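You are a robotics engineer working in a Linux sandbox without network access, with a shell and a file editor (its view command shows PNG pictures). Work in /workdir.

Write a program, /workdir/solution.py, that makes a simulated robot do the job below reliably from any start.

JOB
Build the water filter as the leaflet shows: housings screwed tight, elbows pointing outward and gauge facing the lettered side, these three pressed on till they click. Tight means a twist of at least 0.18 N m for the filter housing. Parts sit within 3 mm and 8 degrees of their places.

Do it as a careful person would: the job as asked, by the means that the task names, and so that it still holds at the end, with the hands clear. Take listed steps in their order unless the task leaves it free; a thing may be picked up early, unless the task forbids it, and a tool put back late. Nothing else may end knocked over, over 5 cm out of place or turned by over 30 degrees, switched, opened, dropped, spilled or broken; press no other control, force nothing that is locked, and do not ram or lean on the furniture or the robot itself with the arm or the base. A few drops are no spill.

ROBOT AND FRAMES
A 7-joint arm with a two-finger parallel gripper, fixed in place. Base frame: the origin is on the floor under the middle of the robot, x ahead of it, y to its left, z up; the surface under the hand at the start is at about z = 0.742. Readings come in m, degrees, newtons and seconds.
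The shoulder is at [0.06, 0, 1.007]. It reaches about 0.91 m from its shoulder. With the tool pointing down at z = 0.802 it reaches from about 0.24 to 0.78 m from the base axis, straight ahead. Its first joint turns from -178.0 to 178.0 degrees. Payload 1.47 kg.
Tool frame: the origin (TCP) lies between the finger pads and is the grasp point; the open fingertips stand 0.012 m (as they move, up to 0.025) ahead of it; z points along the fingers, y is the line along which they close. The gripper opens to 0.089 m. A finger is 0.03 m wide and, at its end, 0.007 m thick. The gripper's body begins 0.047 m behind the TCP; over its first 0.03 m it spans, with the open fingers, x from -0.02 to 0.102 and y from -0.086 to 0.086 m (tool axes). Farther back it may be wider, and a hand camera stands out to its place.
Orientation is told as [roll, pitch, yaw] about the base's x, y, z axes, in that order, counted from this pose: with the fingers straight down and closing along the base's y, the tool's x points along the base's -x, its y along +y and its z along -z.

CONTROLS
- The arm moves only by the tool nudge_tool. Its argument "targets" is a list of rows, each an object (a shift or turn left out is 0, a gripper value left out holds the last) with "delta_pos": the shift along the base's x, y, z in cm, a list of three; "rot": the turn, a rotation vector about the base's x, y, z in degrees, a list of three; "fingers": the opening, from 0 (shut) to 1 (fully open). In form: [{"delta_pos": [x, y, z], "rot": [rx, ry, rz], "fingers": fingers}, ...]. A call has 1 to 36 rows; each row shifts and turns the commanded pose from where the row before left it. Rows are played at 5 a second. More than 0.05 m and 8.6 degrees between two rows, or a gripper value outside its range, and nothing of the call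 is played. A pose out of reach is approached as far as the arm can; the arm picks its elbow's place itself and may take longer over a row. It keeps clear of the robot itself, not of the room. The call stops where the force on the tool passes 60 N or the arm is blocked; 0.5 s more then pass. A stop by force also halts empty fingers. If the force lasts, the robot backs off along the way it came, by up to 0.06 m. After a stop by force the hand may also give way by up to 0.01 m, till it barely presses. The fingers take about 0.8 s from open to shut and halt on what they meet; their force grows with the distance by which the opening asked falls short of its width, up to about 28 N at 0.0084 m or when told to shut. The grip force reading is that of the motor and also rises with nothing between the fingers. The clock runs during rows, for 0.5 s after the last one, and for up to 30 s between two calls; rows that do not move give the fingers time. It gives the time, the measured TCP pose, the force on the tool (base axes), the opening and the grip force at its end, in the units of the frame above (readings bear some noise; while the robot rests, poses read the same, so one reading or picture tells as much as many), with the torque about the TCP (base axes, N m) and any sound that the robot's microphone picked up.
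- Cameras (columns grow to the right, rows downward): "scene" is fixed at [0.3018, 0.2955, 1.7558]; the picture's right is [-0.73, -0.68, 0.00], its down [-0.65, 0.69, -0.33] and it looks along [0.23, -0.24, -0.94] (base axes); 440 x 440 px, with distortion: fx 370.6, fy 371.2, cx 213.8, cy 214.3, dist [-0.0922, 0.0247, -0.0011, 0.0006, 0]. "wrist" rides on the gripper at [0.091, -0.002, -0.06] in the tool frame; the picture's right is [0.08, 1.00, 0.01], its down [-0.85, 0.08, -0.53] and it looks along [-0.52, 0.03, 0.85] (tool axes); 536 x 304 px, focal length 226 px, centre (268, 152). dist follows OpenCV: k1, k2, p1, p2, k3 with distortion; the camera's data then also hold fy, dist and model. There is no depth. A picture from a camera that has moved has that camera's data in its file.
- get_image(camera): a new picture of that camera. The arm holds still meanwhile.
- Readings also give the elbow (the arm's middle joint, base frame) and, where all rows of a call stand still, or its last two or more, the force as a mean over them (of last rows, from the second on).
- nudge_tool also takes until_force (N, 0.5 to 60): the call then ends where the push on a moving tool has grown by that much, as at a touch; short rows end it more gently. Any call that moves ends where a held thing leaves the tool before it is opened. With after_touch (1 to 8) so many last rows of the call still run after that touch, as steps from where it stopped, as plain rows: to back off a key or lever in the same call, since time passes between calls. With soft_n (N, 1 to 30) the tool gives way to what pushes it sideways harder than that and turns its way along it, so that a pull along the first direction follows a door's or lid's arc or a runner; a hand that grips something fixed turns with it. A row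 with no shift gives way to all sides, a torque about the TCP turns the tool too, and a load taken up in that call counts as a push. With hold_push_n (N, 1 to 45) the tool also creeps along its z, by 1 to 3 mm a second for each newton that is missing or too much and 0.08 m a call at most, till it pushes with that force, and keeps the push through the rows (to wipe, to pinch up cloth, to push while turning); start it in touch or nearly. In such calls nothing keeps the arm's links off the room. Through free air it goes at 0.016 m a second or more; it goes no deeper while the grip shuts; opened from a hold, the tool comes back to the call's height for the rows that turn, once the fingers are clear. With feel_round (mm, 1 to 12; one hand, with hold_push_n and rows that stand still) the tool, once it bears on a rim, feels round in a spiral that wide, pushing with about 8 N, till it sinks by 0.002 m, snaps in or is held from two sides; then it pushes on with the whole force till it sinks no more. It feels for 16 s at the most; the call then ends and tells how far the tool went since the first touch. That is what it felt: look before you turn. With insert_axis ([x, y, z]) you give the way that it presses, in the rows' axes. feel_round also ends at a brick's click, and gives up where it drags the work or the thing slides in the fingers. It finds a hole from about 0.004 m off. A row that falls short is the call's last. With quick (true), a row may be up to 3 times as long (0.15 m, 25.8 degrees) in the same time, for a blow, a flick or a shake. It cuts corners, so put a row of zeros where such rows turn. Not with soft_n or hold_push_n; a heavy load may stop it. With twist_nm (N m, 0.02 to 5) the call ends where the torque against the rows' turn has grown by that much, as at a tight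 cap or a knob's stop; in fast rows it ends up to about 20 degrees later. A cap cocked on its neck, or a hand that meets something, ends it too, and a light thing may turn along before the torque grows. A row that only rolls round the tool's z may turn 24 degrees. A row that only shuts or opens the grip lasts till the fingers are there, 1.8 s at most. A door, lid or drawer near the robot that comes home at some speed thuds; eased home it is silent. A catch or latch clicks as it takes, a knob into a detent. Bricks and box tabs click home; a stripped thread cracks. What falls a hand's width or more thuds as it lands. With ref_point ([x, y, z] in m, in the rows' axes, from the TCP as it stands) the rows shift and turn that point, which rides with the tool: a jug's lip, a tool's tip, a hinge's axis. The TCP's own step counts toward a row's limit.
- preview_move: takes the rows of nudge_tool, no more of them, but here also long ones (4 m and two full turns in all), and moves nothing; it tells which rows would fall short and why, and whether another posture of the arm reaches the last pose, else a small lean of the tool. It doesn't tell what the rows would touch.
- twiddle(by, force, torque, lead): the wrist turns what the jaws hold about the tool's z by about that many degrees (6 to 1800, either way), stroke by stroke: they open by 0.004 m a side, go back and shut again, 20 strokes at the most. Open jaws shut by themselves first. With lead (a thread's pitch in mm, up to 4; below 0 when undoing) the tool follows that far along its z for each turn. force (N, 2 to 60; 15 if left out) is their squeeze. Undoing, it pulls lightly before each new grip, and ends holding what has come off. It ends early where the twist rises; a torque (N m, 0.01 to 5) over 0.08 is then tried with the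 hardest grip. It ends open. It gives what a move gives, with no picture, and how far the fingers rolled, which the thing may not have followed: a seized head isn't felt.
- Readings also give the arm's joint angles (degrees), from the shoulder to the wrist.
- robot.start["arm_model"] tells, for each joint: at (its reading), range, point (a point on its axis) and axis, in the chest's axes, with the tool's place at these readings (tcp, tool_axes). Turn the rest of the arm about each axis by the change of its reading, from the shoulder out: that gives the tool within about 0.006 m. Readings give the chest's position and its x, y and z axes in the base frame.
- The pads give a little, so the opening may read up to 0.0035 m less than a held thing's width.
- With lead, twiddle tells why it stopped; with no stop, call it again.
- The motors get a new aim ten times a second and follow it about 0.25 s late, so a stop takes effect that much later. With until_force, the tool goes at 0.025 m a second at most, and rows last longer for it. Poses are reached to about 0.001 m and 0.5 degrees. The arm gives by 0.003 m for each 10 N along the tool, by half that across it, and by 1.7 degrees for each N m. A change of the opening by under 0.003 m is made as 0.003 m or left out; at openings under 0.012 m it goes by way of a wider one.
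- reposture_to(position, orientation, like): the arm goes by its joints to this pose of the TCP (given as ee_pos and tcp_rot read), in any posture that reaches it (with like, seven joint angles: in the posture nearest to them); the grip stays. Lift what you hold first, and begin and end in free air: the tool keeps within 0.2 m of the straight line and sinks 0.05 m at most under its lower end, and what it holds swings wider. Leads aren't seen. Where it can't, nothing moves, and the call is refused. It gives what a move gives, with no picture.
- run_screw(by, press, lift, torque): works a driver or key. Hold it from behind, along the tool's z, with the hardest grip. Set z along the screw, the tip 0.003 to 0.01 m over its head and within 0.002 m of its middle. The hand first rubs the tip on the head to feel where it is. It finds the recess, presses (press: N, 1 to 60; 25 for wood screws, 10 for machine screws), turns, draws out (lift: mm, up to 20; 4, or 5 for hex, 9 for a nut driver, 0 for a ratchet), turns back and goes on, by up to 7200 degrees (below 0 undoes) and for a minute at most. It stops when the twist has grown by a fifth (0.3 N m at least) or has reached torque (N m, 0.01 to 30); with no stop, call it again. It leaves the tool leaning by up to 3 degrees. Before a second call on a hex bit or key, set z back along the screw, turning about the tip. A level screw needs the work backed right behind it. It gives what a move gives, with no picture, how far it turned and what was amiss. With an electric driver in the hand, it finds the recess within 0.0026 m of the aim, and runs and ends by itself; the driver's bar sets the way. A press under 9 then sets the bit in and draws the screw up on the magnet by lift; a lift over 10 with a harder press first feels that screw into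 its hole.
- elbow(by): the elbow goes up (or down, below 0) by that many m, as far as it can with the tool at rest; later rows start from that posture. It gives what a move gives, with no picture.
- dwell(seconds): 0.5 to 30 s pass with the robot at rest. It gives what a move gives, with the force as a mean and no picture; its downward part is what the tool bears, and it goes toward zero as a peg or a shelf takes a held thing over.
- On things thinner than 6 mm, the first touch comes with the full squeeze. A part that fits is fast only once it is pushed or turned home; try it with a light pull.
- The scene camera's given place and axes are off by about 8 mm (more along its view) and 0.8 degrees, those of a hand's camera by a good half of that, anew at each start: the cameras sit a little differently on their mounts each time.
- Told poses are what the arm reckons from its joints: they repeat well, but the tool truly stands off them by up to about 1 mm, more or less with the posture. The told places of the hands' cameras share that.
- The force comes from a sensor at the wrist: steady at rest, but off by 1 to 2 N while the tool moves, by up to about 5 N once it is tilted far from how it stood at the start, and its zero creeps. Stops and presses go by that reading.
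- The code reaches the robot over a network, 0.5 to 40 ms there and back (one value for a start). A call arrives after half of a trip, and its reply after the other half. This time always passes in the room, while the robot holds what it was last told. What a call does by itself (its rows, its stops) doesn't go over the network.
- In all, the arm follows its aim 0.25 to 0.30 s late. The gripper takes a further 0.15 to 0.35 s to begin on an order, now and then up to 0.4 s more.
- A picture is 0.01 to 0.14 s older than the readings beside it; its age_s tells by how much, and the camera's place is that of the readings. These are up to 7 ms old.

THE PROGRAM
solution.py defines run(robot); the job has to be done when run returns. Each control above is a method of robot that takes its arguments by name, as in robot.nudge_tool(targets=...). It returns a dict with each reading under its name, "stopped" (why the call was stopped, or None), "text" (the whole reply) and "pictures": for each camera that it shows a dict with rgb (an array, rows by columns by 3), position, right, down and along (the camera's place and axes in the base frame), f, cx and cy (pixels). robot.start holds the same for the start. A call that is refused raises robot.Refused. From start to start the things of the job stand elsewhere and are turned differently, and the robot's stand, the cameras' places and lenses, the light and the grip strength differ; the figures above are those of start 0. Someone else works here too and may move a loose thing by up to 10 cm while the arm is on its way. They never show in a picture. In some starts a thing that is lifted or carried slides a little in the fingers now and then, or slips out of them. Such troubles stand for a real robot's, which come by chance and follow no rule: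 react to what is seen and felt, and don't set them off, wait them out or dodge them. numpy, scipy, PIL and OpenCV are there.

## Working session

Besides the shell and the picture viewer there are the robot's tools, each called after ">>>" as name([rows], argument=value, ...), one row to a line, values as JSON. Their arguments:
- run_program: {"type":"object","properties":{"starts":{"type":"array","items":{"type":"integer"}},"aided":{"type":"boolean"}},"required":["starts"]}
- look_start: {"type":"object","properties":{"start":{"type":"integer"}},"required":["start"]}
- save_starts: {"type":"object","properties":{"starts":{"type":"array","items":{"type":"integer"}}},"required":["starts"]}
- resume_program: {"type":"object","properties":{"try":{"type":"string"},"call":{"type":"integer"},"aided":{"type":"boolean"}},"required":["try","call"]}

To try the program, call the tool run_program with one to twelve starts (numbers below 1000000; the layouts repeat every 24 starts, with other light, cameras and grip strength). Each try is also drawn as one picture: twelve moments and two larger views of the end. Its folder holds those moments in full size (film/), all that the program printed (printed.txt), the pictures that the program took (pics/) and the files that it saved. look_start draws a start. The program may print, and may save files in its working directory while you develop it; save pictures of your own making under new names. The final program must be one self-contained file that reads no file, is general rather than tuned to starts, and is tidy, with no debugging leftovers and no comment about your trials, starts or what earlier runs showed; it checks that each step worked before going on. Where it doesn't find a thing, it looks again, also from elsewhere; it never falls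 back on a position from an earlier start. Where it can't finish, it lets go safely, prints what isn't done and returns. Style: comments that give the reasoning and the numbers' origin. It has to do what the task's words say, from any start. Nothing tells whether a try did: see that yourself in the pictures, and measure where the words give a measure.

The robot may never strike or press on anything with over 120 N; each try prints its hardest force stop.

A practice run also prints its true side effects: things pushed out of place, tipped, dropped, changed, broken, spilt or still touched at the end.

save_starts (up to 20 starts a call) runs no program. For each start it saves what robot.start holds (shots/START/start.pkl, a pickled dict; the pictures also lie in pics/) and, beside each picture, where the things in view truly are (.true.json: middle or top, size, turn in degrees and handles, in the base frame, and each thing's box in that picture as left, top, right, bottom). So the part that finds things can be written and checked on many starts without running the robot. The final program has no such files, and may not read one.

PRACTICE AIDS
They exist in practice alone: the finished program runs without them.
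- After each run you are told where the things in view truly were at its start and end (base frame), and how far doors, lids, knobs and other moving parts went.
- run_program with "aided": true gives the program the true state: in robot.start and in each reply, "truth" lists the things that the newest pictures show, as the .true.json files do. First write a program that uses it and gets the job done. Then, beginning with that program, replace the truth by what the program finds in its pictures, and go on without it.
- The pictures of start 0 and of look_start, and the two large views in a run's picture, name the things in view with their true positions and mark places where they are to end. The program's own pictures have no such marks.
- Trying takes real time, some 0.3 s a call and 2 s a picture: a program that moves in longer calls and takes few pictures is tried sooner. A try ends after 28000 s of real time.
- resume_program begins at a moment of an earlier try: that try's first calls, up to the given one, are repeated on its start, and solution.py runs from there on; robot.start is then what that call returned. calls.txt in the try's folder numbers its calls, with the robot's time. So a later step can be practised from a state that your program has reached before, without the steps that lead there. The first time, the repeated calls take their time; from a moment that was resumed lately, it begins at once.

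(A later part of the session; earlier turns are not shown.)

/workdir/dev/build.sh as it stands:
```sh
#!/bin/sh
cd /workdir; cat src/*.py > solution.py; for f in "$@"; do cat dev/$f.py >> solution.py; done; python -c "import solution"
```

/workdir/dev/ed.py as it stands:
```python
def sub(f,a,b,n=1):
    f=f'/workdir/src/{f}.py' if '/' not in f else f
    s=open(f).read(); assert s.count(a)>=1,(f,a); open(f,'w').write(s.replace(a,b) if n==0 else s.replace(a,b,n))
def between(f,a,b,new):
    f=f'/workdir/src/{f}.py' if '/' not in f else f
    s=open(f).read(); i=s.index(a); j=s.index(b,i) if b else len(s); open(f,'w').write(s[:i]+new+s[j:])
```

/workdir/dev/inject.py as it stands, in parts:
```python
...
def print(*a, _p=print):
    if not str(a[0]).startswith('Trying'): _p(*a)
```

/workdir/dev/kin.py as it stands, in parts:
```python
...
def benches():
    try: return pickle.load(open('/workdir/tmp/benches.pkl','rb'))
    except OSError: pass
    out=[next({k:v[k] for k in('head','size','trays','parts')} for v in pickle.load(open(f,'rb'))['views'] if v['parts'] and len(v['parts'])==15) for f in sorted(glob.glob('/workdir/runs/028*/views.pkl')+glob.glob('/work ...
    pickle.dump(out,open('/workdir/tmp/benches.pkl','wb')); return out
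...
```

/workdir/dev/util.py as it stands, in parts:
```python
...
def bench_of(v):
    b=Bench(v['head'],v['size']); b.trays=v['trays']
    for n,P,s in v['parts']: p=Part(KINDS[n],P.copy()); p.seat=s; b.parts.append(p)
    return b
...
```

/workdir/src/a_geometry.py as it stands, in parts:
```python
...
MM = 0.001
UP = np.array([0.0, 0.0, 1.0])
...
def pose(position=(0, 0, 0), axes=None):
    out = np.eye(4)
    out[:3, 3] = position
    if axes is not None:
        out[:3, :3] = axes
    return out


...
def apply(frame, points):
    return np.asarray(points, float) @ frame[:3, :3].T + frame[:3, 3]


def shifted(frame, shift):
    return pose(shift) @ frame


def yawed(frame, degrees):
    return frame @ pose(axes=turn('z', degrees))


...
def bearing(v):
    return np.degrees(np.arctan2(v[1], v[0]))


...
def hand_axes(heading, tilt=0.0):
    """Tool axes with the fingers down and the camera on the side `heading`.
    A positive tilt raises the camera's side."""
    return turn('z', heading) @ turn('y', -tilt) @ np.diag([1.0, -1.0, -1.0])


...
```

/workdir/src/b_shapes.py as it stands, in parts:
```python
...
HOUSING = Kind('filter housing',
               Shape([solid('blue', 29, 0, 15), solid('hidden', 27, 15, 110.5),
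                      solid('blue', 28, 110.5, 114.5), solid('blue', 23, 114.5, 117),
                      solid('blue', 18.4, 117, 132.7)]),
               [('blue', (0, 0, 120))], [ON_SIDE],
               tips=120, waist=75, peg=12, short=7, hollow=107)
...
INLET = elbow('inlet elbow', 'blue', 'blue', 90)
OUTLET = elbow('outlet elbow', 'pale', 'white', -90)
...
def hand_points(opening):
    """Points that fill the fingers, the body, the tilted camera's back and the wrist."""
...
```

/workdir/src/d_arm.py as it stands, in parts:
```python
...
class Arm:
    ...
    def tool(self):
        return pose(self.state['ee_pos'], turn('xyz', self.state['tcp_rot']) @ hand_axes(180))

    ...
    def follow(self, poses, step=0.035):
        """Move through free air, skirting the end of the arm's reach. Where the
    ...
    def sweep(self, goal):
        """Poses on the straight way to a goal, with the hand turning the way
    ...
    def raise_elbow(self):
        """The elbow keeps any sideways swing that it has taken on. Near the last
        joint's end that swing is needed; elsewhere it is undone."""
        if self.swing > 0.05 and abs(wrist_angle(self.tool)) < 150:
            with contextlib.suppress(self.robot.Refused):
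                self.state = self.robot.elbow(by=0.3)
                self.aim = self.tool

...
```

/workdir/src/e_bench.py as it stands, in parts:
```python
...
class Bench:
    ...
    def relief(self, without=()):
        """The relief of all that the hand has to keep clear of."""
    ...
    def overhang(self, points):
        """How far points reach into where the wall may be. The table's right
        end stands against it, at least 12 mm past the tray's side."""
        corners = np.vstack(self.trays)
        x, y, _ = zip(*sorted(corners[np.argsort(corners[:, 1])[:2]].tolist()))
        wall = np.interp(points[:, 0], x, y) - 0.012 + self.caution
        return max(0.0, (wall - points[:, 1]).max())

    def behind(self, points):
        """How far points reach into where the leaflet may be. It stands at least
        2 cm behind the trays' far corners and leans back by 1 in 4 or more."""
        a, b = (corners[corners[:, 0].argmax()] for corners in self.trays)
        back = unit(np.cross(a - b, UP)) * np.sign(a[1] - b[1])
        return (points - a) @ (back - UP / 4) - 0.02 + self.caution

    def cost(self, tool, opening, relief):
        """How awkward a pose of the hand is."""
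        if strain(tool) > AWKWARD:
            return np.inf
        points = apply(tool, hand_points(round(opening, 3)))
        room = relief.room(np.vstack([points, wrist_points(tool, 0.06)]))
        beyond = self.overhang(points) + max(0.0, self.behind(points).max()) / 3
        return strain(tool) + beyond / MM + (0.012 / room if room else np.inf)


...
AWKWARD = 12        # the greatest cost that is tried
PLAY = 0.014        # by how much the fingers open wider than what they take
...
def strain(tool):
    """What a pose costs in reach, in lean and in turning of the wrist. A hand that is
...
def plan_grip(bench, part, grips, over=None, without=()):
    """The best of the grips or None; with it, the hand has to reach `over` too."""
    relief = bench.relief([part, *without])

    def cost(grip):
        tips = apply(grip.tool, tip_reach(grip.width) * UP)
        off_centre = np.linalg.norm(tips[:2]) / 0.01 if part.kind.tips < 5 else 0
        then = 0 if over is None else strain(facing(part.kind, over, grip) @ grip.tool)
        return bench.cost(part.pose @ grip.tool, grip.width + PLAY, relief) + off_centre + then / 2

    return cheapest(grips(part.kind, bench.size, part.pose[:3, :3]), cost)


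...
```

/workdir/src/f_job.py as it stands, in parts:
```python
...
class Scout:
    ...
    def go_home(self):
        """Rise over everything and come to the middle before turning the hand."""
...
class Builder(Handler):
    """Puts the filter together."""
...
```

```bash
cd /workdir && cat > dev/t24.py <<'E'
# least wall overhang needed to take the right tray's outer parts, over random turns
import sys; sys.path.insert(0,'/workdir/dev')
from kin import *
g=np.random.default_rng(0); res=collections.defaultdict(list)
for v in benches():
    B=bench_of(v); corners=np.vstack(B.trays); x,y,_=zip(*sorted(corners[np.argsort(corners[:,1])[:2]].tolist()))
    for group in ([HOUSING],[INLET,OUTLET]):
        p=min((p for p in B.parts if p.kind in group),key=lambda p:p.pose[1,3]); d=p.pose[1,3]-np.interp(p.pose[0,3],x,y); o=[]
        for yaw in ([0] if p.kind is HOUSING else range(0,90,15)):
            P=p.pose; p.pose=yawed(P,yaw); gr=plan_grip(B,p,other_grips)
            o.append(round(1e3*B.overhang(apply(p.pose@gr.tool,hand_points(round(gr.width+PLAY,3))))) if gr else 99); p.pose=P
        res[group[0].name].append((round(d*1e3),max(o)))
        B.parts=[q for q in B.parts if q.kind is not HOUSING]
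for k,r in res.items(): print(k,sorted(r))
E
python dev/t24.py
```

```text
filter housing [(29, 0), (32, 0), (35, 0), (36, 0), (37, 0), (40, 0), (40, 0), (40, 0), (41, 0), (41, 0), (46, 0), (48, 0), (48, 0), (49, 0), (51, 0), (52, 0), (52, 0), (52, 0), (56, 0), (57, 0), (57, 0), (61, 0), (65, 0), (68, 0)]
inlet elbow [(38, 1), (38, 5), (40, 2), (41, 0), (46, 5), (51, 1), (54, 2), (55, 0), (55, 0), (58, 99), (59, 3), (64, 0), (64, 0), (66, 0), (69, 0), (71, 0), (71, 0), (71, 0), (73, 0), (74, 0), (75, 0), (77, 0), (79, 1), (85, 0)]
```

```bash
cd /workdir && python - <<'E'
import sys; sys.path.insert(0,'dev')
from ed import *
sub('e_bench','''    def cost(self, tool, opening, relief):
        """How awkward a pose of the hand is."""
''','''    def cost(self, tool, opening, relief, leeway=2 * MM):
        """How awkward a pose of the hand is; an overhang of `leeway` rules it out."""
''')
sub('e_bench','''        beyond = self.overhang(points) + max(0.0, self.behind(points).max()) / 3
        return strain(tool) + beyond / MM + (0.012 / room if room else np.inf)
''','''        beyond = self.overhang(points) / leeway + max(0.0, self.behind(points).max()) / 0.036
        return strain(tool) + AWKWARD * beyond + (0.012 / room if room else np.inf)
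''')
sub('e_bench','''    relief = bench.relief([part, *without])

''','''    relief = bench.relief([part, *without])
    # The hand's boxes are roomy, which counts when a part has to be got off the wall.
    leeway = (9 if grips is other_grips else 2) * MM

''')
sub('e_bench','''        return bench.cost(part.pose @ grip.tool, grip.width + PLAY, relief) + off_centre + then / 2
''','''        return (bench.cost(part.pose @ grip.tool, grip.width + PLAY, relief, leeway)
                + off_centre + then / 2)
''')
E
python dev/t24.py | tail -1; (timeout 560 python dev/kin.py 20 50 > tmp/a.txt 2>&1 & timeout 560 python dev/kin.py 50 80 > tmp/b.txt 2>&1; wait); cut -c1-250 tmp/a.txt tmp/b.txt
```

```text
inlet elbow [(38, 1), (38, 5), (40, 2), (41, 0), (46, 5), (51, 1), (54, 2), (55, 0), (55, 0), (58, 99), (59, 3), (64, 0), (64, 0), (66, 0), (69, 0), (71, 0), (71, 0), (71, 0), (73, 0), (74, 0), (75, 0), (77, 0), (79, 0), (85, 0)]
38 ok head [0.56 0.01] trays [0.5 0.6] carbon cartridge [0.5  0.39] takes 16  {'flip': 1, 'short 29:travel<look_closer<fetch:seat_washer[31,25,9,103,175,-52,-175]': 1} 
44 ok head [ 0.57 -0.08] trays [0.5  0.54] inlet elbow [ 0.4 -0.4] takes 18  {'flip': 2, 'short 283:travel<line_up<put_on:pressure_gauge[-20,0,5,122,-1,51,-175]': 1} 
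done 20 50 464
54 ok head [ 0.54 -0.06] trays [0.56 0.47] carbon cartridge [0.58 0.17] takes 16   {'wall': (0.004, '219:travel<park<fetch:inlet_elbow')}
71 FAIL pressure_gauge a pose is out of reach head [ 0.56 -0.05] trays [0.56 0.61] pressure gauge [ 0.52 -0.38] takes 25 {'a pose is out of reach.': 8} {'short 274:travel<line_up<put_on:pressure_gauge[-51,0,40,129,1,42,175]': 1, 'short 281:travel<lin
76 ok head [0.57 0.08] trays [0.66 0.59] end cap [0.68 0.27] takes 17   {'wall': (0.001, '232:travel<park<fetch:outlet_elbow')}
done 50 80 491
```

```bash
cd /workdir && cat > dev/sing.py <<'E'


def run(robot):
    b = Builder(robot); arm = b.arm; bad = n = 0
    for x, y in ((0.53, -0.088), (0.50, 0.0), (0.42, -0.02), (0.56, 0.05)):
        for W, src in ((177, 60), (187, 60), (-176, -60), (-187, -60)):
            b.go_home(); n += 1
            arm.follow(arm.sweep(pose((0.5, -0.2, 0.97), hand_axes(-25 - src, -8))))
            goal = pose((x, y, 0.945), hand_axes(bearing([x - 0.06, y]) - W, -8))
            try:
                arm.follow(arm.sweep(goal)); arm.raise_elbow()
                arm.follow([shifted(goal, -0.11 * UP)], step=0.02)
            except Trouble as e:
                bad += 1; print(x, y, W, e, np.round(arm.joints).astype(int).tolist(), arm.tool[2, 3])
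    print(bad, 'of', n)
E
dev/build.sh sing
```

```text
(no output)
```

>>> run_program(starts=[37], aided=true)

```text
start 37: the program ran to its end; ended at 342 s after 107 calls; force stops 0; side effects: none; picture: runs/037_start37/film.png
truly, at the start (base frame, m): filter head middle [0.6, -0.093, 0.775], turned -90.0 degrees; seat washer middle [0.523, 0.331, 0.755], turned 9.0 degrees; end cap middle [0.625, 0.3, 0.757], turned -92.0 degrees; sediment cartridge middle [0.677, 0.146, 0.796], turned -13.0 degrees; seat washer middle [0.509, 0.235, 0.755], turned 121.0 degrees; end cap middle [0.59, 0.239, 0.757], turned 48.0 degrees; carbon cartridge middle [0.705, 0.256, 0.796], turned 127.0 degrees; seat washer middle [0.496, 0.14, 0.755], turned -137.0 degrees; end cap middle [0.6, 0.161, 0.757], turned 179.0 degrees; softener cartridge middle [0.702, 0.197, 0.796], turned -93.0 degrees; inlet elbow middle [0.421, -0.485, 0.767], turned 108.0 degrees; outlet elbow middle [0.442, -0.326, 0.767], turned 56.0 degrees; filter housing middle [0.59, -0.311, 0.816], turned 67.0 degrees; pressure gauge middle [0.499, -0.412, 0.779], turned 118.0 degrees; filter housing middle [0.588, -0.407, 0.816], turned -164.0 degrees; filter housing middle [0.598, -0.479, 0.816], turned -10.0 degrees
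truly, at the end (base frame, m): filter head middle [0.6, -0.093, 0.775], turned -90.0 degrees; seat washer middle [0.523, 0.331, 0.755], turned 9.0 degrees; end cap middle [0.625, 0.3, 0.757], turned -92.0 degrees; sediment cartridge middle [0.677, 0.146, 0.796], turned -13.0 degrees; seat washer middle [0.509, 0.235, 0.755], turned 121.0 degrees; end cap middle [0.59, 0.239, 0.757], turned 48.0 degrees; carbon cartridge middle [0.705, 0.256, 0.796], turned 127.0 degrees; seat washer middle [0.496, 0.14, 0.755], turned -137.0 degrees; end cap middle [0.6, 0.161, 0.757], turned 179.0 degrees; softener cartridge middle [0.702, 0.197, 0.796], turned -93.0 degrees; inlet elbow middle [0.421, -0.485, 0.767], turned 108.0 degrees; outlet elbow middle [0.442, -0.326, 0.767], turned 56.0 degrees; filter housing middle [0.59, -0.311, 0.816], turned 67.0 degrees; pressure gauge middle [0.499, -0.412, 0.779], turned 118.0 degrees; filter housing middle [0.588, -0.407, 0.816], turned -164.0 degrees; filter housing middle [0.598, -0.479, 0.816], turned -10.0 degrees
0 of 16
```

```bash
cd /workdir && dev/build.sh && python dev/lint.py; awk 'length>100' solution.py; cp -r src keep/src_038; dev/build.sh debug
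```

```text
(no output)
```

>>> run_program(starts=[41,44,85,87,89,90,94,97,101,103,106,107], aided=true)

```text
start 41: the program ran to its end; ended at 1130 s after 610 calls; force stops 0; side effects: none; picture: runs/038_start41/film.png
truly, at the start (base frame, m): filter head middle [0.518, 0.013, 0.767], turned -90.0 degrees; seat washer middle [0.305, 0.368, 0.745], turned -166.0 degrees; end cap middle [0.413, 0.383, 0.747], turned 66.0 degrees; sediment cartridge middle [0.536, 0.279, 0.79], turned 80.0 degrees; seat washer middle [0.338, 0.284, 0.745], turned 58.0 degrees; end cap middle [0.446, 0.32, 0.747], turned -22.0 degrees; carbon cartridge middle [0.502, 0.439, 0.79], turned -58.0 degrees; seat washer middle [0.36, 0.231, 0.745], turned 143.0 degrees; end cap middle [0.441, 0.265, 0.747], turned -42.0 degrees; softener cartridge middle [0.499, 0.35, 0.79], turned 80.0 degrees; inlet elbow middle [0.374, -0.261, 0.758], turned -170.0 degrees; outlet elbow middle [0.412, -0.37, 0.758], turned 67.0 degrees; filter housing middle [0.575, -0.206, 0.812], turned -30.0 degrees; pressure gauge middle [0.456, -0.305, 0.771], turned 45.0 degrees; filter housing middle [0.553, -0.308, 0.812], turned 91.0 degrees; filter housing middle [0.571, -0.383, 0.812], turned -80.0 degrees
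truly, at the end (base frame, m): filter head middle [0.518, 0.013, 0.767], turned -91.0 degrees; sediment cartridge middle [0.538, 0.104, 0.829], turned 50.0 degrees; carbon cartridge middle [0.538, 0.013, 0.829], turned -99.0 degrees; softener cartridge middle [0.537, -0.078, 0.829], turned -19.0 degrees; inlet elbow middle [0.477, 0.151, 0.788], turned -90.0 degrees; outlet elbow middle [0.474, -0.124, 0.788], turned -91.0 degrees; filter housing middle [0.538, 0.104, 0.842], turned 15.0 degrees; pressure gauge middle [0.473, -0.032, 0.801], turned -90.0 degrees; filter housing middle [0.537, 0.013, 0.842], turned -173.0 degrees; filter housing middle [0.536, -0.078, 0.842], turned -125.0 degrees; parts tray middle [0.51, -0.304, 0.743], turned -84.0 degrees; water filter leaflet middle [0.802, -0.158, 0.869], turned -81.0 degrees
The filter is built.

start 44: the program ran to its end; ended at 1358 s after 688 calls; force stops 0; side effects: none; picture: runs/038_start44/film.png
truly, at the start (base frame, m): filter head middle [0.567, -0.085, 0.773], turned -105.0 degrees; seat washer middle [0.499, 0.317, 0.753], turned 51.0 degrees; end cap middle [0.571, 0.327, 0.755], turned 123.0 degrees; sediment cartridge middle [0.647, 0.146, 0.796], turned -14.0 degrees; seat washer middle [0.497, 0.232, 0.753], turned -20.0 degrees; end cap middle [0.562, 0.253, 0.755], turned 177.0 degrees; carbon cartridge middle [0.656, 0.314, 0.796], turned -49.0 degrees; seat washer middle [0.491, 0.174, 0.753], turned 59.0 degrees; end cap middle [0.566, 0.168, 0.755], turned 0.0 degrees; softener cartridge middle [0.646, 0.248, 0.796], turned -96.0 degrees; inlet elbow middle [0.396, -0.345, 0.765], turned -113.0 degrees; outlet elbow middle [0.395, -0.439, 0.765],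 turned -110.0 degrees; filter housing middle [0.569, -0.334, 0.817], turned 20.0 degrees; pressure gauge middle [0.444, -0.391, 0.778], turned -88.0 degrees; filter housing middle [0.554, -0.412, 0.817], turned 105.0 degrees; filter housing middle [0.577, -0.49, 0.817], turned -67.0 degrees
truly, at the end (base frame, m): filter head middle [0.567, -0.085, 0.773], turned -105.0 degrees; sediment cartridge middle [0.608, -0.006, 0.833], turned -40.0 degrees; carbon cartridge middle [0.585, -0.09, 0.833], turned -94.0 degrees; end cap middle [0.562, -0.174, 0.88], turned -96.0 degrees; softener cartridge middle [0.562, -0.173, 0.833], turned -161.0 degrees; inlet elbow middle [0.562, 0.053, 0.794], turned -105.0 degrees; outlet elbow middle [0.493, -0.201, 0.794], turned -108.0 degrees; filter housing middle [0.607, -0.005, 0.845], turned -57.0 degrees; pressure gauge middle [0.514, -0.116, 0.806], turned -106.0 degrees; filter housing middle [0.584, -0.089, 0.845], turned -1.0 degrees; filter housing middle [0.561, -0.174, 0.845], turned 17.0 degrees; parts tray middle [0.607, 0.253, 0.751], turned -94.0 degrees
Trying again: the pressure gauge has slid in the fingers.
Trying again: the pressure gauge has slid in the fingers.
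The filter is built.

start 85: the program ran to its end; ended at 1365 s after 664 calls; force stops 0; side effects: none; picture: runs/038_start85/film.png
truly, at the start (base frame, m): filter head middle [0.6, -0.093, 0.775], turned -90.0 degrees; seat washer middle [0.523, 0.331, 0.755], turned 9.0 degrees; end cap middle [0.625, 0.3, 0.757], turned -92.0 degrees; sediment cartridge middle [0.677, 0.146, 0.796], turned -13.0 degrees; seat washer middle [0.509, 0.235, 0.755], turned 121.0 degrees; end cap middle [0.59, 0.239, 0.757], turned 48.0 degrees; carbon cartridge middle [0.705, 0.256, 0.796], turned 127.0 degrees; seat washer middle [0.496, 0.14, 0.755], turned -137.0 degrees; end cap middle [0.6, 0.161, 0.757], turned 179.0 degrees; softener cartridge middle [0.702, 0.197, 0.796], turned -93.0 degrees; inlet elbow middle [0.421, -0.485, 0.767], turned 108.0 degrees; outlet elbow middle [0.442, -0.326, 0.767], turned 56.0 degrees; filter housing middle [0.59, -0.311, 0.816], turned 67.0 degrees; pressure gauge middle [0.499, -0.412, 0.779], turned 118.0 degrees; filter housing middle [0.588, -0.407, 0.816], turned -164.0 degrees; filter housing middle [0.598, -0.479, 0.816], turned -10.0 degrees
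truly, at the end (base frame, m): filter head middle [0.6, -0.093, 0.775], turned -90.0 degrees; sediment cartridge middle [0.618, -0.009, 0.832], turned -20.0 degrees; carbon cartridge middle [0.618, -0.093, 0.832], turned 105.0 degrees; softener cartridge middle [0.619, -0.177, 0.832], turned -161.0 degrees; inlet elbow middle [0.561, 0.033, 0.794], turned -90.0 degrees; outlet elbow middle [0.562, -0.219, 0.794], turned -90.0 degrees; filter housing middle [0.618, -0.009, 0.843], turned 57.0 degrees; pressure gauge middle [0.56, -0.135, 0.806], turned -90.0 degrees; filter housing middle [0.618, -0.093, 0.843], turned -122.0 degrees; filter housing middle [0.618, -0.177, 0.843], turned 40.0 degrees; parts tray middle [0.645, 0.195, 0.754], turned -93.0 degrees
Trying again: the fingers met something at the seat washer.
The filter is built.

start 87: the program ran to its end; ended at 1099 s after 577 calls; force stops 0; side effects: none; picture: runs/038_start87/film.png
truly, at the start (base frame, m): filter head middle [0.599, 0.113, 0.78], turned -87.0 degrees; seat washer middle [0.406, 0.529, 0.758], turned 179.0 degrees; end cap middle [0.484, 0.527, 0.761], turned -3.0 degrees; sediment cartridge middle [0.582, 0.425, 0.804], turned 21.0 degrees; seat washer middle [0.395, 0.419, 0.758], turned 157.0 degrees; end cap middle [0.49, 0.419, 0.761], turned 31.0 degrees; carbon cartridge middle [0.595, 0.501, 0.804], turned 39.0 degrees; seat washer middle [0.414, 0.339, 0.758], turned -21.0 degrees; end cap middle [0.53, 0.346, 0.761], turned 51.0 degrees; softener cartridge middle [0.595, 0.375, 0.804], turned -88.0 degrees; inlet elbow middle [0.479, -0.29, 0.772], turned 135.0 degrees; outlet elbow middle [0.452, -0.121, 0.772], turned -120.0 degrees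; filter housing middle [0.622, -0.117, 0.826], turned -178.0 degrees; pressure gauge middle [0.506, -0.215, 0.785], turned 8.0 degrees; filter housing middle [0.632, -0.213, 0.826], turned 102.0 degrees; filter housing middle [0.639, -0.31, 0.826], turned 130.0 degrees
truly, at the end (base frame, m): filter head middle [0.599, 0.113, 0.78], turned -87.0 degrees; sediment cartridge middle [0.615, 0.206, 0.843], turned -16.0 degrees; carbon cartridge middle [0.619, 0.114, 0.843], turned -9.0 degrees; softener cartridge middle [0.623, 0.022, 0.843], turned 176.0 degrees; inlet elbow middle [0.55, 0.249, 0.802], turned -87.0 degrees; outlet elbow middle [0.563, -0.028, 0.802], turned -89.0 degrees; filter housing middle [0.614, 0.205, 0.856], turned 134.0 degrees; pressure gauge middle [0.556, 0.065, 0.815], turned -87.0 degrees; filter housing middle [0.618, 0.113, 0.856], turned 95.0 degrees; filter housing middle [0.623, 0.022, 0.856], turned -7.0 degrees; parts tray middle [0.576, -0.209, 0.757], turned -90.0 degrees
The filter is built.

start 89: the program ran to its end; ended at 1172 s after 615 calls; force stops 0; side effects: none; picture: runs/038_start89/film.png
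truly, at the start (base frame, m): filter head middle [0.518, 0.013, 0.767], turned -90.0 degrees; seat washer middle [0.305, 0.368, 0.745], turned -166.0 degrees; end cap middle [0.413, 0.383, 0.747], turned 66.0 degrees; sediment cartridge middle [0.536, 0.279, 0.79], turned 80.0 degrees; seat washer middle [0.338, 0.284, 0.745], turned 58.0 degrees; end cap middle [0.446, 0.32, 0.747], turned -22.0 degrees; carbon cartridge middle [0.502, 0.439, 0.79], turned -58.0 degrees; seat washer middle [0.36, 0.231, 0.745], turned 143.0 degrees; end cap middle [0.441, 0.265, 0.747], turned -42.0 degrees; softener cartridge middle [0.499, 0.35, 0.79], turned 80.0 degrees; inlet elbow middle [0.374, -0.261, 0.758], turned -170.0 degrees; outlet elbow middle [0.412, -0.37, 0.758], turned 67.0 degrees; filter housing middle [0.575, -0.206, 0.812], turned -30.0 degrees; pressure gauge middle [0.456, -0.305, 0.771], turned 45.0 degrees; filter housing middle [0.553, -0.308, 0.812], turned 91.0 degrees; filter housing middle [0.571, -0.383, 0.812], turned -80.0 degrees
truly, at the end (base frame, m): filter head middle [0.519, 0.013, 0.767], turned -90.0 degrees; sediment cartridge middle [0.538, 0.104, 0.829], turned 50.0 degrees; inlet elbow middle [0.477, 0.151, 0.788], turned -89.0 degrees; outlet elbow middle [0.475, -0.124, 0.788], turned -89.0 degrees; filter housing middle [0.538, 0.104, 0.842], turned 15.0 degrees; pressure gauge middle [0.474, -0.032, 0.801], turned -91.0 degrees; filter housing middle [0.538, 0.013, 0.842], turned -173.0 degrees; filter housing middle [0.537, -0.078, 0.842], turned -124.0 degrees; parts tray middle [0.51, -0.304, 0.743], turned -84.0 degrees; water filter leaflet middle [0.802, -0.158, 0.869], turned -81.0 degrees
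The filter is built.

start 90: the program ran to its end; ended at 1327 s after 677 calls; force stops 0; side effects: none; picture: runs/038_start90/film.png
truly, at the start (base frame, m): filter head middle [0.527, -0.03, 0.778], turned -93.0 degrees; seat washer middle [0.447, 0.366, 0.758], turned -41.0 degrees; end cap middle [0.545, 0.367, 0.76], turned -46.0 degrees; sediment cartridge middle [0.58, 0.282, 0.8], turned -160.0 degrees; seat washer middle [0.438, 0.294, 0.758], turned 0.0 degrees; end cap middle [0.514, 0.304, 0.76], turned -177.0 degrees; carbon cartridge middle [0.626, 0.353, 0.8], turned 20.0 degrees; seat washer middle [0.433, 0.216, 0.758], turned 98.0 degrees; end cap middle [0.516, 0.204, 0.76], turned 135.0 degrees; softener cartridge middle [0.571, 0.19, 0.8], turned 48.0 degrees; inlet elbow middle [0.385, -0.264, 0.77], turned -127.0 degrees; outlet elbow middle [0.346, -0.382, 0.77], turned -70.0 degrees; filter housing middle [0.526, -0.285, 0.821], turned 170.0 degrees; pressure gauge middle [0.435, -0.345, 0.783], turned -101.0 degrees; filter housing middle [0.489, -0.353, 0.821], turned -31.0 degrees; filter housing middle [0.513, -0.446, 0.821], turned -34.0 degrees
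truly, at the end (base frame, m): filter head middle [0.527, -0.03, 0.778], turned -92.0 degrees; carbon cartridge middle [0.546, -0.031, 0.837], turned -33.0 degrees; softener cartridge middle [0.542, -0.117, 0.837], turned -13.0 degrees; inlet elbow middle [0.493, 0.101, 0.798], turned -92.0 degrees; outlet elbow middle [0.482, -0.158, 0.798], turned -93.0 degrees; filter housing middle [0.549, 0.055, 0.849], turned 86.0 degrees; pressure gauge middle [0.483, -0.071, 0.811], turned -93.0 degrees; filter housing middle [0.545, -0.031, 0.849], turned -105.0 degrees; filter housing middle [0.541, -0.117, 0.849], turned 152.0 degrees; parts tray middle [0.541, 0.286, 0.756], turned -100.0 degrees
Trying again: the seat washer is no longer where it was.
The filter is built.

start 94: the program ran to its end; ended at 1351 s after 691 calls; force stops 0; side effects: none; picture: runs/038_start94/film.png
truly, at the start (base frame, m): filter head middle [0.625, 0.039, 0.776], turned -83.0 degrees; seat washer middle [0.403, 0.429, 0.754], turned -133.0 degrees; end cap middle [0.478, 0.443, 0.756], turned -63.0 degrees; sediment cartridge middle [0.582, 0.474, 0.799], turned 158.0 degrees; seat washer middle [0.441, 0.334, 0.754], turned 69.0 degrees; end cap middle [0.495, 0.351, 0.756], turned 22.0 degrees; carbon cartridge middle [0.591, 0.375, 0.799], turned -14.0 degrees; seat washer middle [0.423, 0.237, 0.754], turned 166.0 degrees; end cap middle [0.535, 0.266, 0.756], turned 153.0 degrees; softener cartridge middle [0.602, 0.29, 0.799], turned -170.0 degrees; inlet elbow middle [0.517, -0.218, 0.767], turned 26.0 degrees; outlet elbow middle [0.524, -0.363, 0.767], turned 49.0 degrees; filter housing middle [0.687, -0.163, 0.82], turned 121.0 degrees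; filter housing middle [0.676, -0.279, 0.82], turned -70.0 degrees; filter housing middle [0.683, -0.377, 0.82], turned -129.0 degrees; parts tray middle [0.541, 0.351, 0.752], turned -82.0 degrees
truly, at the end (base frame, m): filter head middle [0.625, 0.038, 0.776], turned -83.0 degrees; end cap middle [0.634, 0.131, 0.886], turned -147.0 degrees; sediment cartridge middle [0.633, 0.131, 0.838], turned 126.0 degrees; carbon cartridge middle [0.644, 0.041, 0.838], turned -57.0 degrees; softener cartridge middle [0.655, -0.05, 0.838], turned 119.0 degrees; inlet elbow middle [0.566, 0.169, 0.797], turned -83.0 degrees; outlet elbow middle [0.6, -0.103, 0.797], turned -84.0 degrees; filter housing middle [0.633, 0.131, 0.85], turned 5.0 degrees; pressure gauge middle [0.587, -0.012, 0.81], turned -83.0 degrees; filter housing middle [0.644, 0.041, 0.85], turned -175.0 degrees; filter housing middle [0.655, -0.049, 0.85], turned -156.0 degrees; parts tray middle [0.621, -0.274, 0.752], turned -87.0 degrees
Trying again: the outlet elbow has slid in the fingers.
The filter is built.

start 97: the program ran to its end; ended at 1234 s after 657 calls; force stops 0; side effects: none; picture: runs/038_start97/film.png
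truly, at the start (base frame, m): filter head middle [0.613, 0.118, 0.761], turned -96.0 degrees; seat washer middle [0.463, 0.497, 0.741], turned -139.0 degrees; end cap middle [0.508, 0.504, 0.744], turned -35.0 degrees; sediment cartridge middle [0.627, 0.489, 0.782], turned -127.0 degrees; seat washer middle [0.418, 0.401, 0.741], turned -52.0 degrees; end cap middle [0.52, 0.392, 0.744], turned -118.0 degrees; carbon cartridge middle [0.62, 0.392, 0.782], turned -19.0 degrees; seat washer middle [0.434, 0.346, 0.741], turned -143.0 degrees; end cap middle [0.49, 0.34, 0.744], turned -33.0 degrees; softener cartridge middle [0.61, 0.34, 0.782], turned -170.0 degrees; inlet elbow middle [0.487, -0.133, 0.753], turned -179.0 degrees; outlet elbow middle [0.497, -0.297, 0.753], turned -103.0 degrees; filter housing middle [0.664, -0.086, 0.802], turned 157.0 degrees; pressure gauge middle [0.566, -0.19, 0.765], turned -129.0 degrees; filter housing middle [0.677, -0.17, 0.802], turned -58.0 degrees; filter housing middle [0.658, -0.261, 0.802], turned 103.0 degrees
truly, at the end (base frame, m): filter head middle [0.612, 0.118, 0.761], turned -96.0 degrees; sediment cartridge middle [0.638, 0.198, 0.817], turned -173.0 degrees; carbon cartridge middle [0.63, 0.116, 0.817], turned -65.0 degrees; softener cartridge middle [0.621, 0.035, 0.817], turned 116.0 degrees; inlet elbow middle [0.587, 0.246, 0.78], turned -97.0 degrees; outlet elbow middle [0.561, -0.001, 0.78], turned -97.0 degrees; filter housing middle [0.638, 0.198, 0.828], turned 102.0 degrees; pressure gauge middle [0.568, 0.081, 0.792], turned -96.0 degrees; filter housing middle [0.629, 0.116, 0.828], turned -159.0 degrees; filter housing middle [0.621, 0.035, 0.828], turned -88.0 degrees; parts tray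 middle [0.602, -0.196, 0.74], turned -79.0 degrees
The filter is built.

start 101: the program ran to its end; ended at 1348 s after 708 calls; force stops 0; side effects: none; picture: runs/038_start101/film.png
truly, at the start (base frame, m): filter head middle [0.441, 0.009, 0.767], turned -83.0 degrees; seat washer middle [0.381, 0.439, 0.747], turned 52.0 degrees; end cap middle [0.477, 0.394, 0.749], turned -121.0 degrees; sediment cartridge middle [0.536, 0.335, 0.788], turned 160.0 degrees; seat washer middle [0.41, 0.341, 0.747], turned -92.0 degrees; end cap middle [0.47, 0.342, 0.749], turned 131.0 degrees; carbon cartridge middle [0.577, 0.234, 0.788], turned 119.0 degrees; seat washer middle [0.407, 0.258, 0.747], turned 73.0 degrees; end cap middle [0.455, 0.259, 0.749], turned -126.0 degrees; softener cartridge middle [0.566, 0.4, 0.788], turned -4.0 degrees; inlet elbow middle [0.338, -0.38, 0.759], turned 144.0 degrees; outlet elbow middle [0.358, -0.229, 0.759], turned -154.0 degrees; filter housing middle [0.498, -0.234, 0.808], turned 172.0 degrees; pressure gauge middle [0.367, -0.317, 0.771], turned -56.0 degrees; filter housing middle [0.485, -0.343, 0.808], turned 121.0 degrees; filter housing middle [0.458, -0.418, 0.808], turned -34.0 degrees
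truly, at the end (base frame, m): filter head middle [0.442, 0.009, 0.767], turned -83.0 degrees; sediment cartridge middle [0.449, 0.094, 0.824], turned 138.0 degrees; carbon cartridge middle [0.459, 0.011, 0.824], turned 47.0 degrees; softener cartridge middle [0.47, -0.071, 0.824], turned -56.0 degrees; inlet elbow middle [0.387, 0.129, 0.786], turned -81.0 degrees; outlet elbow middle [0.419, -0.121, 0.786], turned -84.0 degrees; filter housing middle [0.448, 0.094, 0.835], turned -25.0 degrees; pressure gauge middle [0.406, -0.038, 0.798], turned -83.0 degrees; filter housing middle [0.459, 0.011, 0.835], turned -84.0 degrees; filter housing middle [0.469, -0.072, 0.835], turned 19.0 degrees; water filter leaflet middle [0.733, -0.241, 0.871], turned -99.0 degrees; parts tray middle [0.431, -0.31, 0.745], turned -96.0 degrees
Trying again: the end cap has slid in the fingers.
Trying again: a part slipped out of the fingers.
The filter is built.

start 103: the program ran to its end; ended at 1696 s after 803 calls; force stops 0; side effects: none; picture: runs/038_start103/film.png
truly, at the start (base frame, m): filter head middle [0.547, 0.041, 0.777], turned -105.0 degrees; seat washer middle [0.425, 0.456, 0.755], turned 95.0 degrees; end cap middle [0.499, 0.457, 0.757], turned 106.0 degrees; sediment cartridge middle [0.608, 0.443, 0.8], turned -176.0 degrees; seat washer middle [0.439, 0.367, 0.755], turned 134.0 degrees; end cap middle [0.502, 0.386, 0.757], turned -26.0 degrees; carbon cartridge middle [0.579, 0.384, 0.8], turned -113.0 degrees; seat washer middle [0.437, 0.284, 0.755], turned 86.0 degrees; end cap middle [0.511, 0.282, 0.757], turned -17.0 degrees; softener cartridge middle [0.598, 0.281, 0.8], turned 62.0 degrees; inlet elbow middle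 [0.382, -0.161, 0.768], turned -37.0 degrees; outlet elbow middle [0.338, -0.3, 0.768], turned -3.0 degrees; filter housing middle [0.508, -0.183, 0.822], turned 69.0 degrees; filter housing middle [0.519, -0.258, 0.822], turned 25.0 degrees; parts tray middle [0.532, 0.363, 0.753], turned -91.0 degrees
truly, at the end (base frame, m): filter head middle [0.547, 0.041, 0.777], turned -105.0 degrees; sediment cartridge middle [0.589, 0.124, 0.839], turned 130.0 degrees; carbon cartridge middle [0.565, 0.037, 0.839], turned -163.0 degrees; softener cartridge middle [0.542, -0.052, 0.839], turned 38.0 degrees; inlet elbow middle [0.541, 0.185, 0.798], turned -106.0 degrees; outlet elbow middle [0.47, -0.081, 0.798], turned -107.0 degrees; filter housing middle [0.589, 0.124, 0.852], turned -148.0 degrees; pressure gauge middle [0.492, 0.008, 0.811], turned -103.0 degrees; filter housing middle [0.565, 0.036, 0.852], turned 128.0 degrees; filter housing middle [0.542, -0.052, 0.852], turned 24.0 degrees; parts tray middle [0.46, -0.261, 0.753], turned -102.0 degrees
Trying again: a part slipped out of the fingers.
Trying again: a part slipped out of the fingers.
The filter is built.

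start 106: the program ran to its end; ended at 1064 s after 588 calls; force stops 0; side effects: none; picture: runs/038_start106/film.png
truly, at the start (base frame, m): filter head middle [0.578, -0.021, 0.775], turned -97.0 degrees; seat washer middle [0.562, 0.419, 0.756], turned 156.0 degrees; end cap middle [0.629, 0.38, 0.758], turned 69.0 degrees; sediment cartridge middle [0.642, 0.198, 0.796], turned -165.0 degrees; seat washer middle [0.548, 0.327, 0.756], turned -129.0 degrees; end cap middle [0.583, 0.302, 0.758], turned -135.0 degrees; carbon cartridge middle [0.666, 0.263, 0.796], turned 47.0 degrees; seat washer middle [0.496, 0.22, 0.756], turned -64.0 degrees; end cap middle [0.586, 0.244, 0.758], turned 143.0 degrees; softener cartridge middle [0.72, 0.333, 0.796], turned 21.0 degrees; inlet elbow middle [0.41, -0.271, 0.767], turned 92.0 degrees; outlet elbow middle [0.411, -0.401, 0.767], turned 10.0 degrees; filter housing middle [0.59, -0.257, 0.815], turned 162.0 degrees; pressure gauge middle [0.501, -0.322, 0.779], turned 19.0 degrees; filter housing middle [0.598, -0.353, 0.815], turned -6.0 degrees; filter housing middle [0.579, -0.432, 0.815], turned 178.0 degrees
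truly, at the end (base frame, m): filter head middle [0.578, -0.021, 0.775], turned -97.0 degrees; end cap middle [0.604, 0.057, 0.873], turned 1.0 degrees; sediment cartridge middle [0.604, 0.057, 0.83], turned 170.0 degrees; carbon cartridge middle [0.595, -0.023, 0.83], turned -29.0 degrees; softener cartridge middle [0.585, -0.102, 0.83], turned -15.0 degrees; inlet elbow middle [0.556, 0.104, 0.793], turned -94.0 degrees; outlet elbow middle [0.526, -0.137, 0.793], turned -101.0 degrees; filter housing middle [0.605, 0.057, 0.841], turned -99.0 degrees; pressure gauge middle [0.534, -0.056, 0.805], turned -98.0 degrees; filter housing middle [0.595, -0.023, 0.841], turned 153.0 degrees; filter housing middle [0.585, -0.103, 0.841], turned 156.0 degrees
The filter is built.

start 107: the program ran to its end; ended at 1354 s after 686 calls; force stops 0; side effects: none; picture: runs/038_start107/film.png
truly, at the start (base frame, m): filter head middle [0.611, 0.007, 0.769], turned -100.0 degrees; seat washer middle [0.471, 0.37, 0.749], turned 1.0 degrees; end cap middle [0.518, 0.418, 0.751], turned -35.0 degrees; sediment cartridge middle [0.6, 0.384, 0.791], turned 171.0 degrees; seat washer middle [0.43, 0.295, 0.749], turned -170.0 degrees; end cap middle [0.508, 0.307, 0.751], turned -131.0 degrees; carbon cartridge middle [0.6, 0.303, 0.791], turned 93.0 degrees; seat washer middle [0.435, 0.23, 0.749], turned 73.0 degrees; end cap middle [0.518, 0.258, 0.751], turned 40.0 degrees; softener cartridge middle [0.592, 0.227, 0.791], turned 159.0 degrees; inlet elbow middle [0.426, -0.292, 0.761], turned 113.0 degrees; outlet elbow middle [0.49, -0.389, 0.761], turned -72.0 degrees; filter housing middle [0.614, -0.23, 0.811], turned -22.0 degrees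; pressure gauge middle [0.527, -0.312, 0.773], turned 8.0 degrees; filter housing middle [0.614, -0.309, 0.811], turned 154.0 degrees; filter housing middle [0.598, -0.39, 0.811], turned -42.0 degrees
truly, at the end (base frame, m): filter head middle [0.612, 0.006, 0.769], turned -101.0 degrees; end cap middle [0.645, 0.086, 0.872], turned -136.0 degrees; sediment cartridge middle [0.645, 0.086, 0.827], turned 122.0 degrees; end cap middle [0.629, 0.003, 0.872], turned -172.0 degrees; carbon cartridge middle [0.629, 0.003, 0.827], turned 14.0 degrees; end cap middle [0.614, -0.08, 0.872], turned -61.0 degrees; softener cartridge middle [0.614, -0.08, 0.827], turned 70.0 degrees; inlet elbow middle [0.596, 0.138, 0.789], turned -98.0 degrees; outlet elbow middle [0.55, -0.111, 0.789], turned -105.0 degrees; filter housing middle [0.644, 0.086, 0.838], turned -6.0 degrees; pressure gauge middle [0.563, -0.028, 0.801], turned -100.0 degrees; filter housing middle [0.629, 0.003, 0.838], turned -179.0 degrees; filter housing middle [0.614, -0.08, 0.838], turned -166.0 degrees
Trying again: the pressure gauge has slid in the fingers.
Trying again: the pressure gauge has slid in the fingers.
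The filter is built.
```

```bash
cd /workdir; dev/sm 038 | cut -c1-230; for s in 85 101 103; do echo == $s; dev/rec 038_start$s | cut -c1-420; done
```

```text
038_start41 head 0.88 v51 loose 0.78 v85 load 0.73 v86 seat 0.60 v90 | tries 111111111111211 | parks 1 press 3 | tight 0.35 0.42 0.36 | heard snsnsn | calls 610 p 95 cpu 77 el (1.1829, 551) q3 72.4
038_start44 head 0.75 v50 loose 0.80 v40 load 0.77 v90 seat 0.68 v91 | tries 11111111111121111 | parks 2 press 3 | tight 0.49 0.75 0.55 | heard snsnsn | calls 688 p 118 cpu 110 el (1.1609, 418) q3 123.1
      TRUE SLIDE call 322 nudge_tool [-0.3 -0.2 6.9] tilt 0 yaw 150.0
      TRUE SLIDE call 521 nudge_tool [-4.8 0.6 0.6] tilt 1 yaw -105.0
      TRUE SLIDE call 586 nudge_tool [ 1.4 0.4 12.7] tilt 6 yaw -105.0
      !! check_load v94 call 588 score 0.86 the pressure gauge has slid in the fingers
      !! check_load v105 call 627 score 0.87 the pressure gauge has slid in the fingers
038_start85 head 0.72 v99 loose 0.89 v115 load 0.70 v113 seat 0.67 v114 | tries 111111111111111 | parks 1 press 3 | tight 0.33 0.48 0.35 | heard snsnsn | calls 664 p 119 cpu 216 el (1.1709, 192) q3 123.4
      !! take v33 call 116 score 1.00 the fingers met something at the seat washer
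      TRUE SLIDE call 576 nudge_tool [-2.9 -0.1 0.4] tilt 0 yaw -89.0
038_start87 head 0.86 v74 loose 0.87 v36 load 0.76 v86 seat 0.67 v87 | tries 111111111111111 | parks 0 press 3 | tight 0.38 0.35 0.43 | heard snsnsn | calls 577 p 92 cpu 71 el (1.1318, 202) q3 135.2
038_start89 head 0.85 v75 loose 0.80 v84 load 0.71 v88 seat 0.70 v89 | tries 111111111111111 | parks 1 press 3 | tight 0.36 0.31 0.38 | heard snsnsn | calls 615 p 94 cpu 79 el (1.1811, 546) q3 72.2
038_start90 head 0.85 v85 loose 0.84 v111 load 0.67 v109 seat 0.64 v110 | tries 111111111111111 | parks 1 press 3 | tight 0.33 0.42 0.35 | heard snsnsn | calls 677 p 115 cpu 93 el (1.164, 189) q3 158.8
      !! track_loose v17 call 47 score 0.30 the seat washer is no longer where it was
      TRUE SLIDE call 607 nudge_tool [-2.4 0.7 -0.6] tilt 0 yaw 90.0
      TRUE SLIDE call 621 nudge_tool [-1.3 2. -0. ] tilt 0 yaw -93.0
038_start94 head 0.83 v67 loose 0.79 v90 load 0.61 v87 seat 0.62 v106 | tries 1111111111111111 | parks 3 press 3 | tight 0.39 0.44 0.34 | heard snsnsn | calls 691 p 111 cpu 88 el (1.153, 582) q3 158.7
      TRUE SLIDE call 593 nudge_tool [-5.3 -0.1 -0.6] tilt 2 yaw -83.0
      !! check_load v94 call 595 score 0.75 the outlet elbow has slid in the fingers
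038_start97 head 0.83 v77 loose 0.81 v94 load 0.72 v92 seat 0.66 v93 | tries 111111111111111 | parks 1 press 4 | tight 0.41 0.39 0.34 | heard snsnsn | calls 657 p 98 cpu 82 el (1.126, 225) q3 135.9
038_start101 head 0.89 v72 loose 0.89 v44 load 0.65 v124 seat 0.67 v122 | tries 11111111111011111 | parks 2 press 2 | tight 0.65 0.44 0.56 | heard snsnsn | calls 708 p 129 cpu 97 el (1.154, 247) q3 56.5
      TRUE SLIDE call 232 nudge_tool [-0.1 -0.4 2.4] tilt 0 yaw 79.0
      !! check_load v61 call 234 score 0.79 the end cap has slid in the fingers
      TRUE SLIDE call 396 nudge_tool [ 2.6 1.5 130.1] tilt 0 yaw 122.0
      !! pass_over v87 call 396 score 0.93 a part slipped out of the fingers
038_start103 head 0.83 v83 loose 0.53 v105 load 0.50 v106 seat 0.66 v89 | tries 11111111111111111 | parks 5 press 3 | tight 0.50 0.32 0.49 | heard snsnsn | calls 803 p 144 cpu 197 el (1.0902, 605) q3 104.4
      TRUE SLIDE call 128 nudge_tool [-1.4 0.2 18.8] tilt 1 yaw -163.0
      TRUE SLIDE call 544 nudge_tool [ 16.9 130.1 148.1] tilt 92 yaw -156.0
      !! pass_over v91 call 544 score 0.86 a part slipped out of the fingers
      TRUE SLIDE call 545 nudge_tool [-9.9 5.5 7.3] tilt 102 yaw -143.0
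      TRUE SLIDE call 621 nudge_tool [148.3 2.5 124.1] tilt 84 yaw -160.0
      !! pass_over v109 call 621 score 0.90 a part slipped out of the fingers
      TRUE SLIDE call 622 nudge_tool [-6.2 -0.1 5.9] tilt 95 yaw -166.0
038_start106 head 0.82 v74 loose 0.74 v86 load 0.65 v67 seat 0.65 v90 | tries 111111111111111 | parks 1 press 3 | tight 0.52 0.54 0.51 | heard snsnsn | calls 588 p 95 cpu 81 el (1.1561, 109) q3 122.9
038_start107 head 0.75 v66 loose 0.83 v114 load 0.64 v89 seat 0.55 v91 | tries 11111111111111112 | parks 3 press 3 | tight 0.55 0.56 0.55 | heard snsnsn | calls 686 p 119 cpu 94 el (1.1562, 529) q3 133.8
      !! check_load v94 call 579 score 0.78 the pressure gauge has slid in the fingers
      TRUE SLIDE call 615 nudge_tool [ 1.1 1.9 -0.1] tilt 5 yaw -101.0
      !! check_load v105 call 617 score 0.81 the pressure gauge has slid in the fingers
== 85
seat washer (call 83) 
   found sea 1.0/1.0 [523,331,751,0]; loose v29 1.00 0/0.0; make_room@94; drag_clear@94; found sea 1.0/1.0 [531,307,751,0]; loose v32 1.00 0/0.0; loose v33 1.00 0/0.0; grip -11,0; !!take v33@116 1.00 ing at the seat washer
  ; found car 0.69/0.81 [712,245,752,0]; loose v44 1.00 0/0.0; found sed 0.78/0.9 [690,134,752,0]; loose v47 1.00 0/0.0; found sof 0.7/0.8 [712,186,752,0]; loose v50 1.00 0/0.0; loose v51 1.00 0/0.0; grip 79,0; put_on@175; seat v55 0.99 height 0.0 0/0.0
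== 101
end cap (call 218) 
   loose v58 0.97 0/0.0; loose v59 0.97 0/0.0; grip 60,0; put_on@231; !!check_load v61@234 0.79 as slid in the fingers
  ; park@235; loose v70 0.91 0/0.0; grip 40,0; put_on@268; seat v73 0.90 height -0.9 0/0.0
filter housing (call 387) 
   loose v86 0.97 0/0.0; grip -91,0; put_on@395; !!pass_over v87@396 0.93 ped out of the fingers
  ; found fil 0.98/0.97 [484,-345,743,0]; loose v98 1.00 0/0.0; loose v99 0.99 0/0.0; grip -20,0; put_on@435; seat v103 0.78 height 5.3 0/0.0; seat v104 0.76 height 3.2 0/0.0; seat v105 0.77 height 0.7 0/0.0; seat v106 0.79 height 0.4 0/0.0
== 103
pressure gauge (call 534) 
   loose v90 0.92 0/0.0; grip -156,-8; put_on@543; !!pass_over v91@544 0.86 ped out of the fingers
  ; found pre 0.61/0.66 [340,-103,773,101]; loose v102 1.00 102/101.0; loose v103 0.88 102/101.5; grip -54,-0; park@584; loose v105 0.53 95/99.5; grip -38,-26; park@597; loose v107 0.91 0/0.0; loose v108 0.90 0/0.0; grip -179,-8; put_on@620; !!pass_over v109@621 0.90 ped out of the fingers
  ; found pre 0.71/0.56/0.66 [328,-243,764,94]; loose v120 1.00 95/94.2; found pre 0.64 [328,-243,765,94]; loose v123 1.00 95/93.9; make_room@663; drag_clear@663; found pre 0.69 [327,-244,765,94]; loose v126 1.00 95/94.3; make_room@679; drag_clear@679; found pre 0.68 [328,-244,765,94]; loose v129 1.00 95/94.1; make_room@697; drag_clear@697; found pre 0.69 [328,-244,765,94]; loose v132 1.00 95/94.0; make_room@715; dra
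```

```bash
cd /workdir; dev/calls 038_start85 96 100 170; dev/rec 038_start103 | tail -2 | cut -c380-900; dev/calls 038_start103 665 670 170; cat dev/cr | head -20
```

```text
96 20  [.5092 .353 .8132] [.0 24.9 -14.1] F [.27 -.41 .32] T [.02 .06 .01] w .0445 .1 -2.5  Q [36 22 3 128 0 6 -2] E [.19 .09 1.26]
97 4  [.5094 .3529 .8071] [.0 24.9 -14.1] F [.14 -.2 .27] T [.04 .01 .0] w .0445 .1 -2.5  Q [36 23 2 128 0 5 -2] E [.19 .1 1.26]
98 29 until_force: 3.5 [.5097 .3527 .7839] [.0 24.9 -14.1] F [-.1 -.2 .5] T [.01 .03 .0] w .0445 .1 -2.5 ["stopped in row 25: the force on the tool changed by as much as 
99 18 until_force: 15 [.5192 .3284 .7838] [-.2 25.1 -14.0] F [-1.4 2.8 4.2] T [.07 .1 -.03] w .0448 1.1 -6.4  Q [28 25 7 129 0 1 -6] E [.21 .09 1.25]
100 5  [.5201 .3253 .8068] [.0 24.9 -14.1] F [.21 -.17 .32] T [.01 .03 -.01] w .0445 .0 -6.5  Q [28 22 7 129 0 4 -6] E [.2 .08 1.26]

ose v132 1.00 95/94.0; make_room@715; drag_clear@715; found pre 0.69 [326,-245,765,94]; loose v135 1.00 95/93.9; loose v136 0.72 95/93.7; grip 118,8; park@740; loose v138 0.88 95/93.8; grip 11,-28; park@755; loose v140 0.88 0/0.0; grip 150,-8; put_on@772; seat v143 0.90 height 0.5 0/0.0; press_on@783
665 16  [.3531 -.2509 .8248] [-.1 -.3 14.2] F [-.46 .09 -.07] T [-.01 -.07 .0] w .0448 .1 -.3  Q [-20 -2 -21 145 -1 37 0] E [.09 -.03 1.3]
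666 4  [.3534 -.252 .8208] [-.1 -.2 14.2] F [-.47 .16 -.04] T [-.02 -.07 .0] w .0448 .0 -.7  Q [-20 -1 -21 145 0 36 -1] E [.1 -.03 1.3]
667 29 until_force: 3.5 [.3541 -.2523 .7985] [-.1 -.3 14.2] F [-.6 .3 .6] T [-.02 -.06 -.01] w .0448 .1 -2.5 ["stopped in row 25: the force on the tool changed by as much
668 17 until_force: 15 [.3836 -.2517 .7966] [.0 .0 14.0] F [-.4 .3 -.1] T [-.03 -.06 -.01] w .0448 .1 -.9  Q [-18 7 -19 141 4 32 -1] E [.14 -.04 1.29]
669 5  [.3836 -.2522 .8213] [.0 .0 139.9] F [-.5 .38 .03] T [-.02 -.07 .0] w .0448 .0 .8  Q [-18 3 -20 140 2 37 1] E [.12 -.04 1.3]
670 3  [.3835 -.2522 .8212] [.0 .0 139.9] F [-.44 .33 -.07] T [-.04 -.08 -.01] w .0 21.9 .8  Q [-18 3 -20 140 2 37 1] E [.12 -.04 1.3]
#!/usr/bin/env python
# crops of the part at hand: cr RUN:i,j ...
import sys; sys.path.insert(0,'/workdir/dev')
from util import *
ims=[]
for a in sys.argv[1:]:
    r,I=a.split(':'); V=load_run(r)
    for i in map(int,I.split(',')):
        v=V[i]; w=view_of(v); b=bench_of(v)
        if v['held'] is not None: b.parts[v['held']].pose=w.tool@np.linalg.inv(v['grip'][0])
        p=b.parts[v['held']] if v['held'] is not None else min(b.parts,key=lambda p:np.linalg.norm(b.hull(p)-w.tool[:3,3],axis=1).min())
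        ims.append(crop(w,[(b.seen(p),scaled(p.pose,b.size))],220,200,30))
        c=w.project(apply(scaled(p.pose,b.size),circle(10,p.kind.height,4))).round().astype(int); print(r,i,w.soft[c[:,1],c[:,0]].round().astype(int).tolist(),w.hue[c[:,1],c[:,0]].round())
ims+=[0*ims[0]]*(-len(ims)%min(5,len(ims)))
Image.fromarray(np.vstack([np.hstack(ims[i:i+5]) for i in range(0,len(ims),5)])).save('/workdir/tmp/m.png')
```

```bash
cd /workdir && sed -i 's/220,200,30/220,200,int(os.environ.get("PAD",30))/' dev/cr && PAD=110 dev/cr 038_start103:121,122,123,136 038_start85:28 >/dev/null
```

```text
(no output)
```

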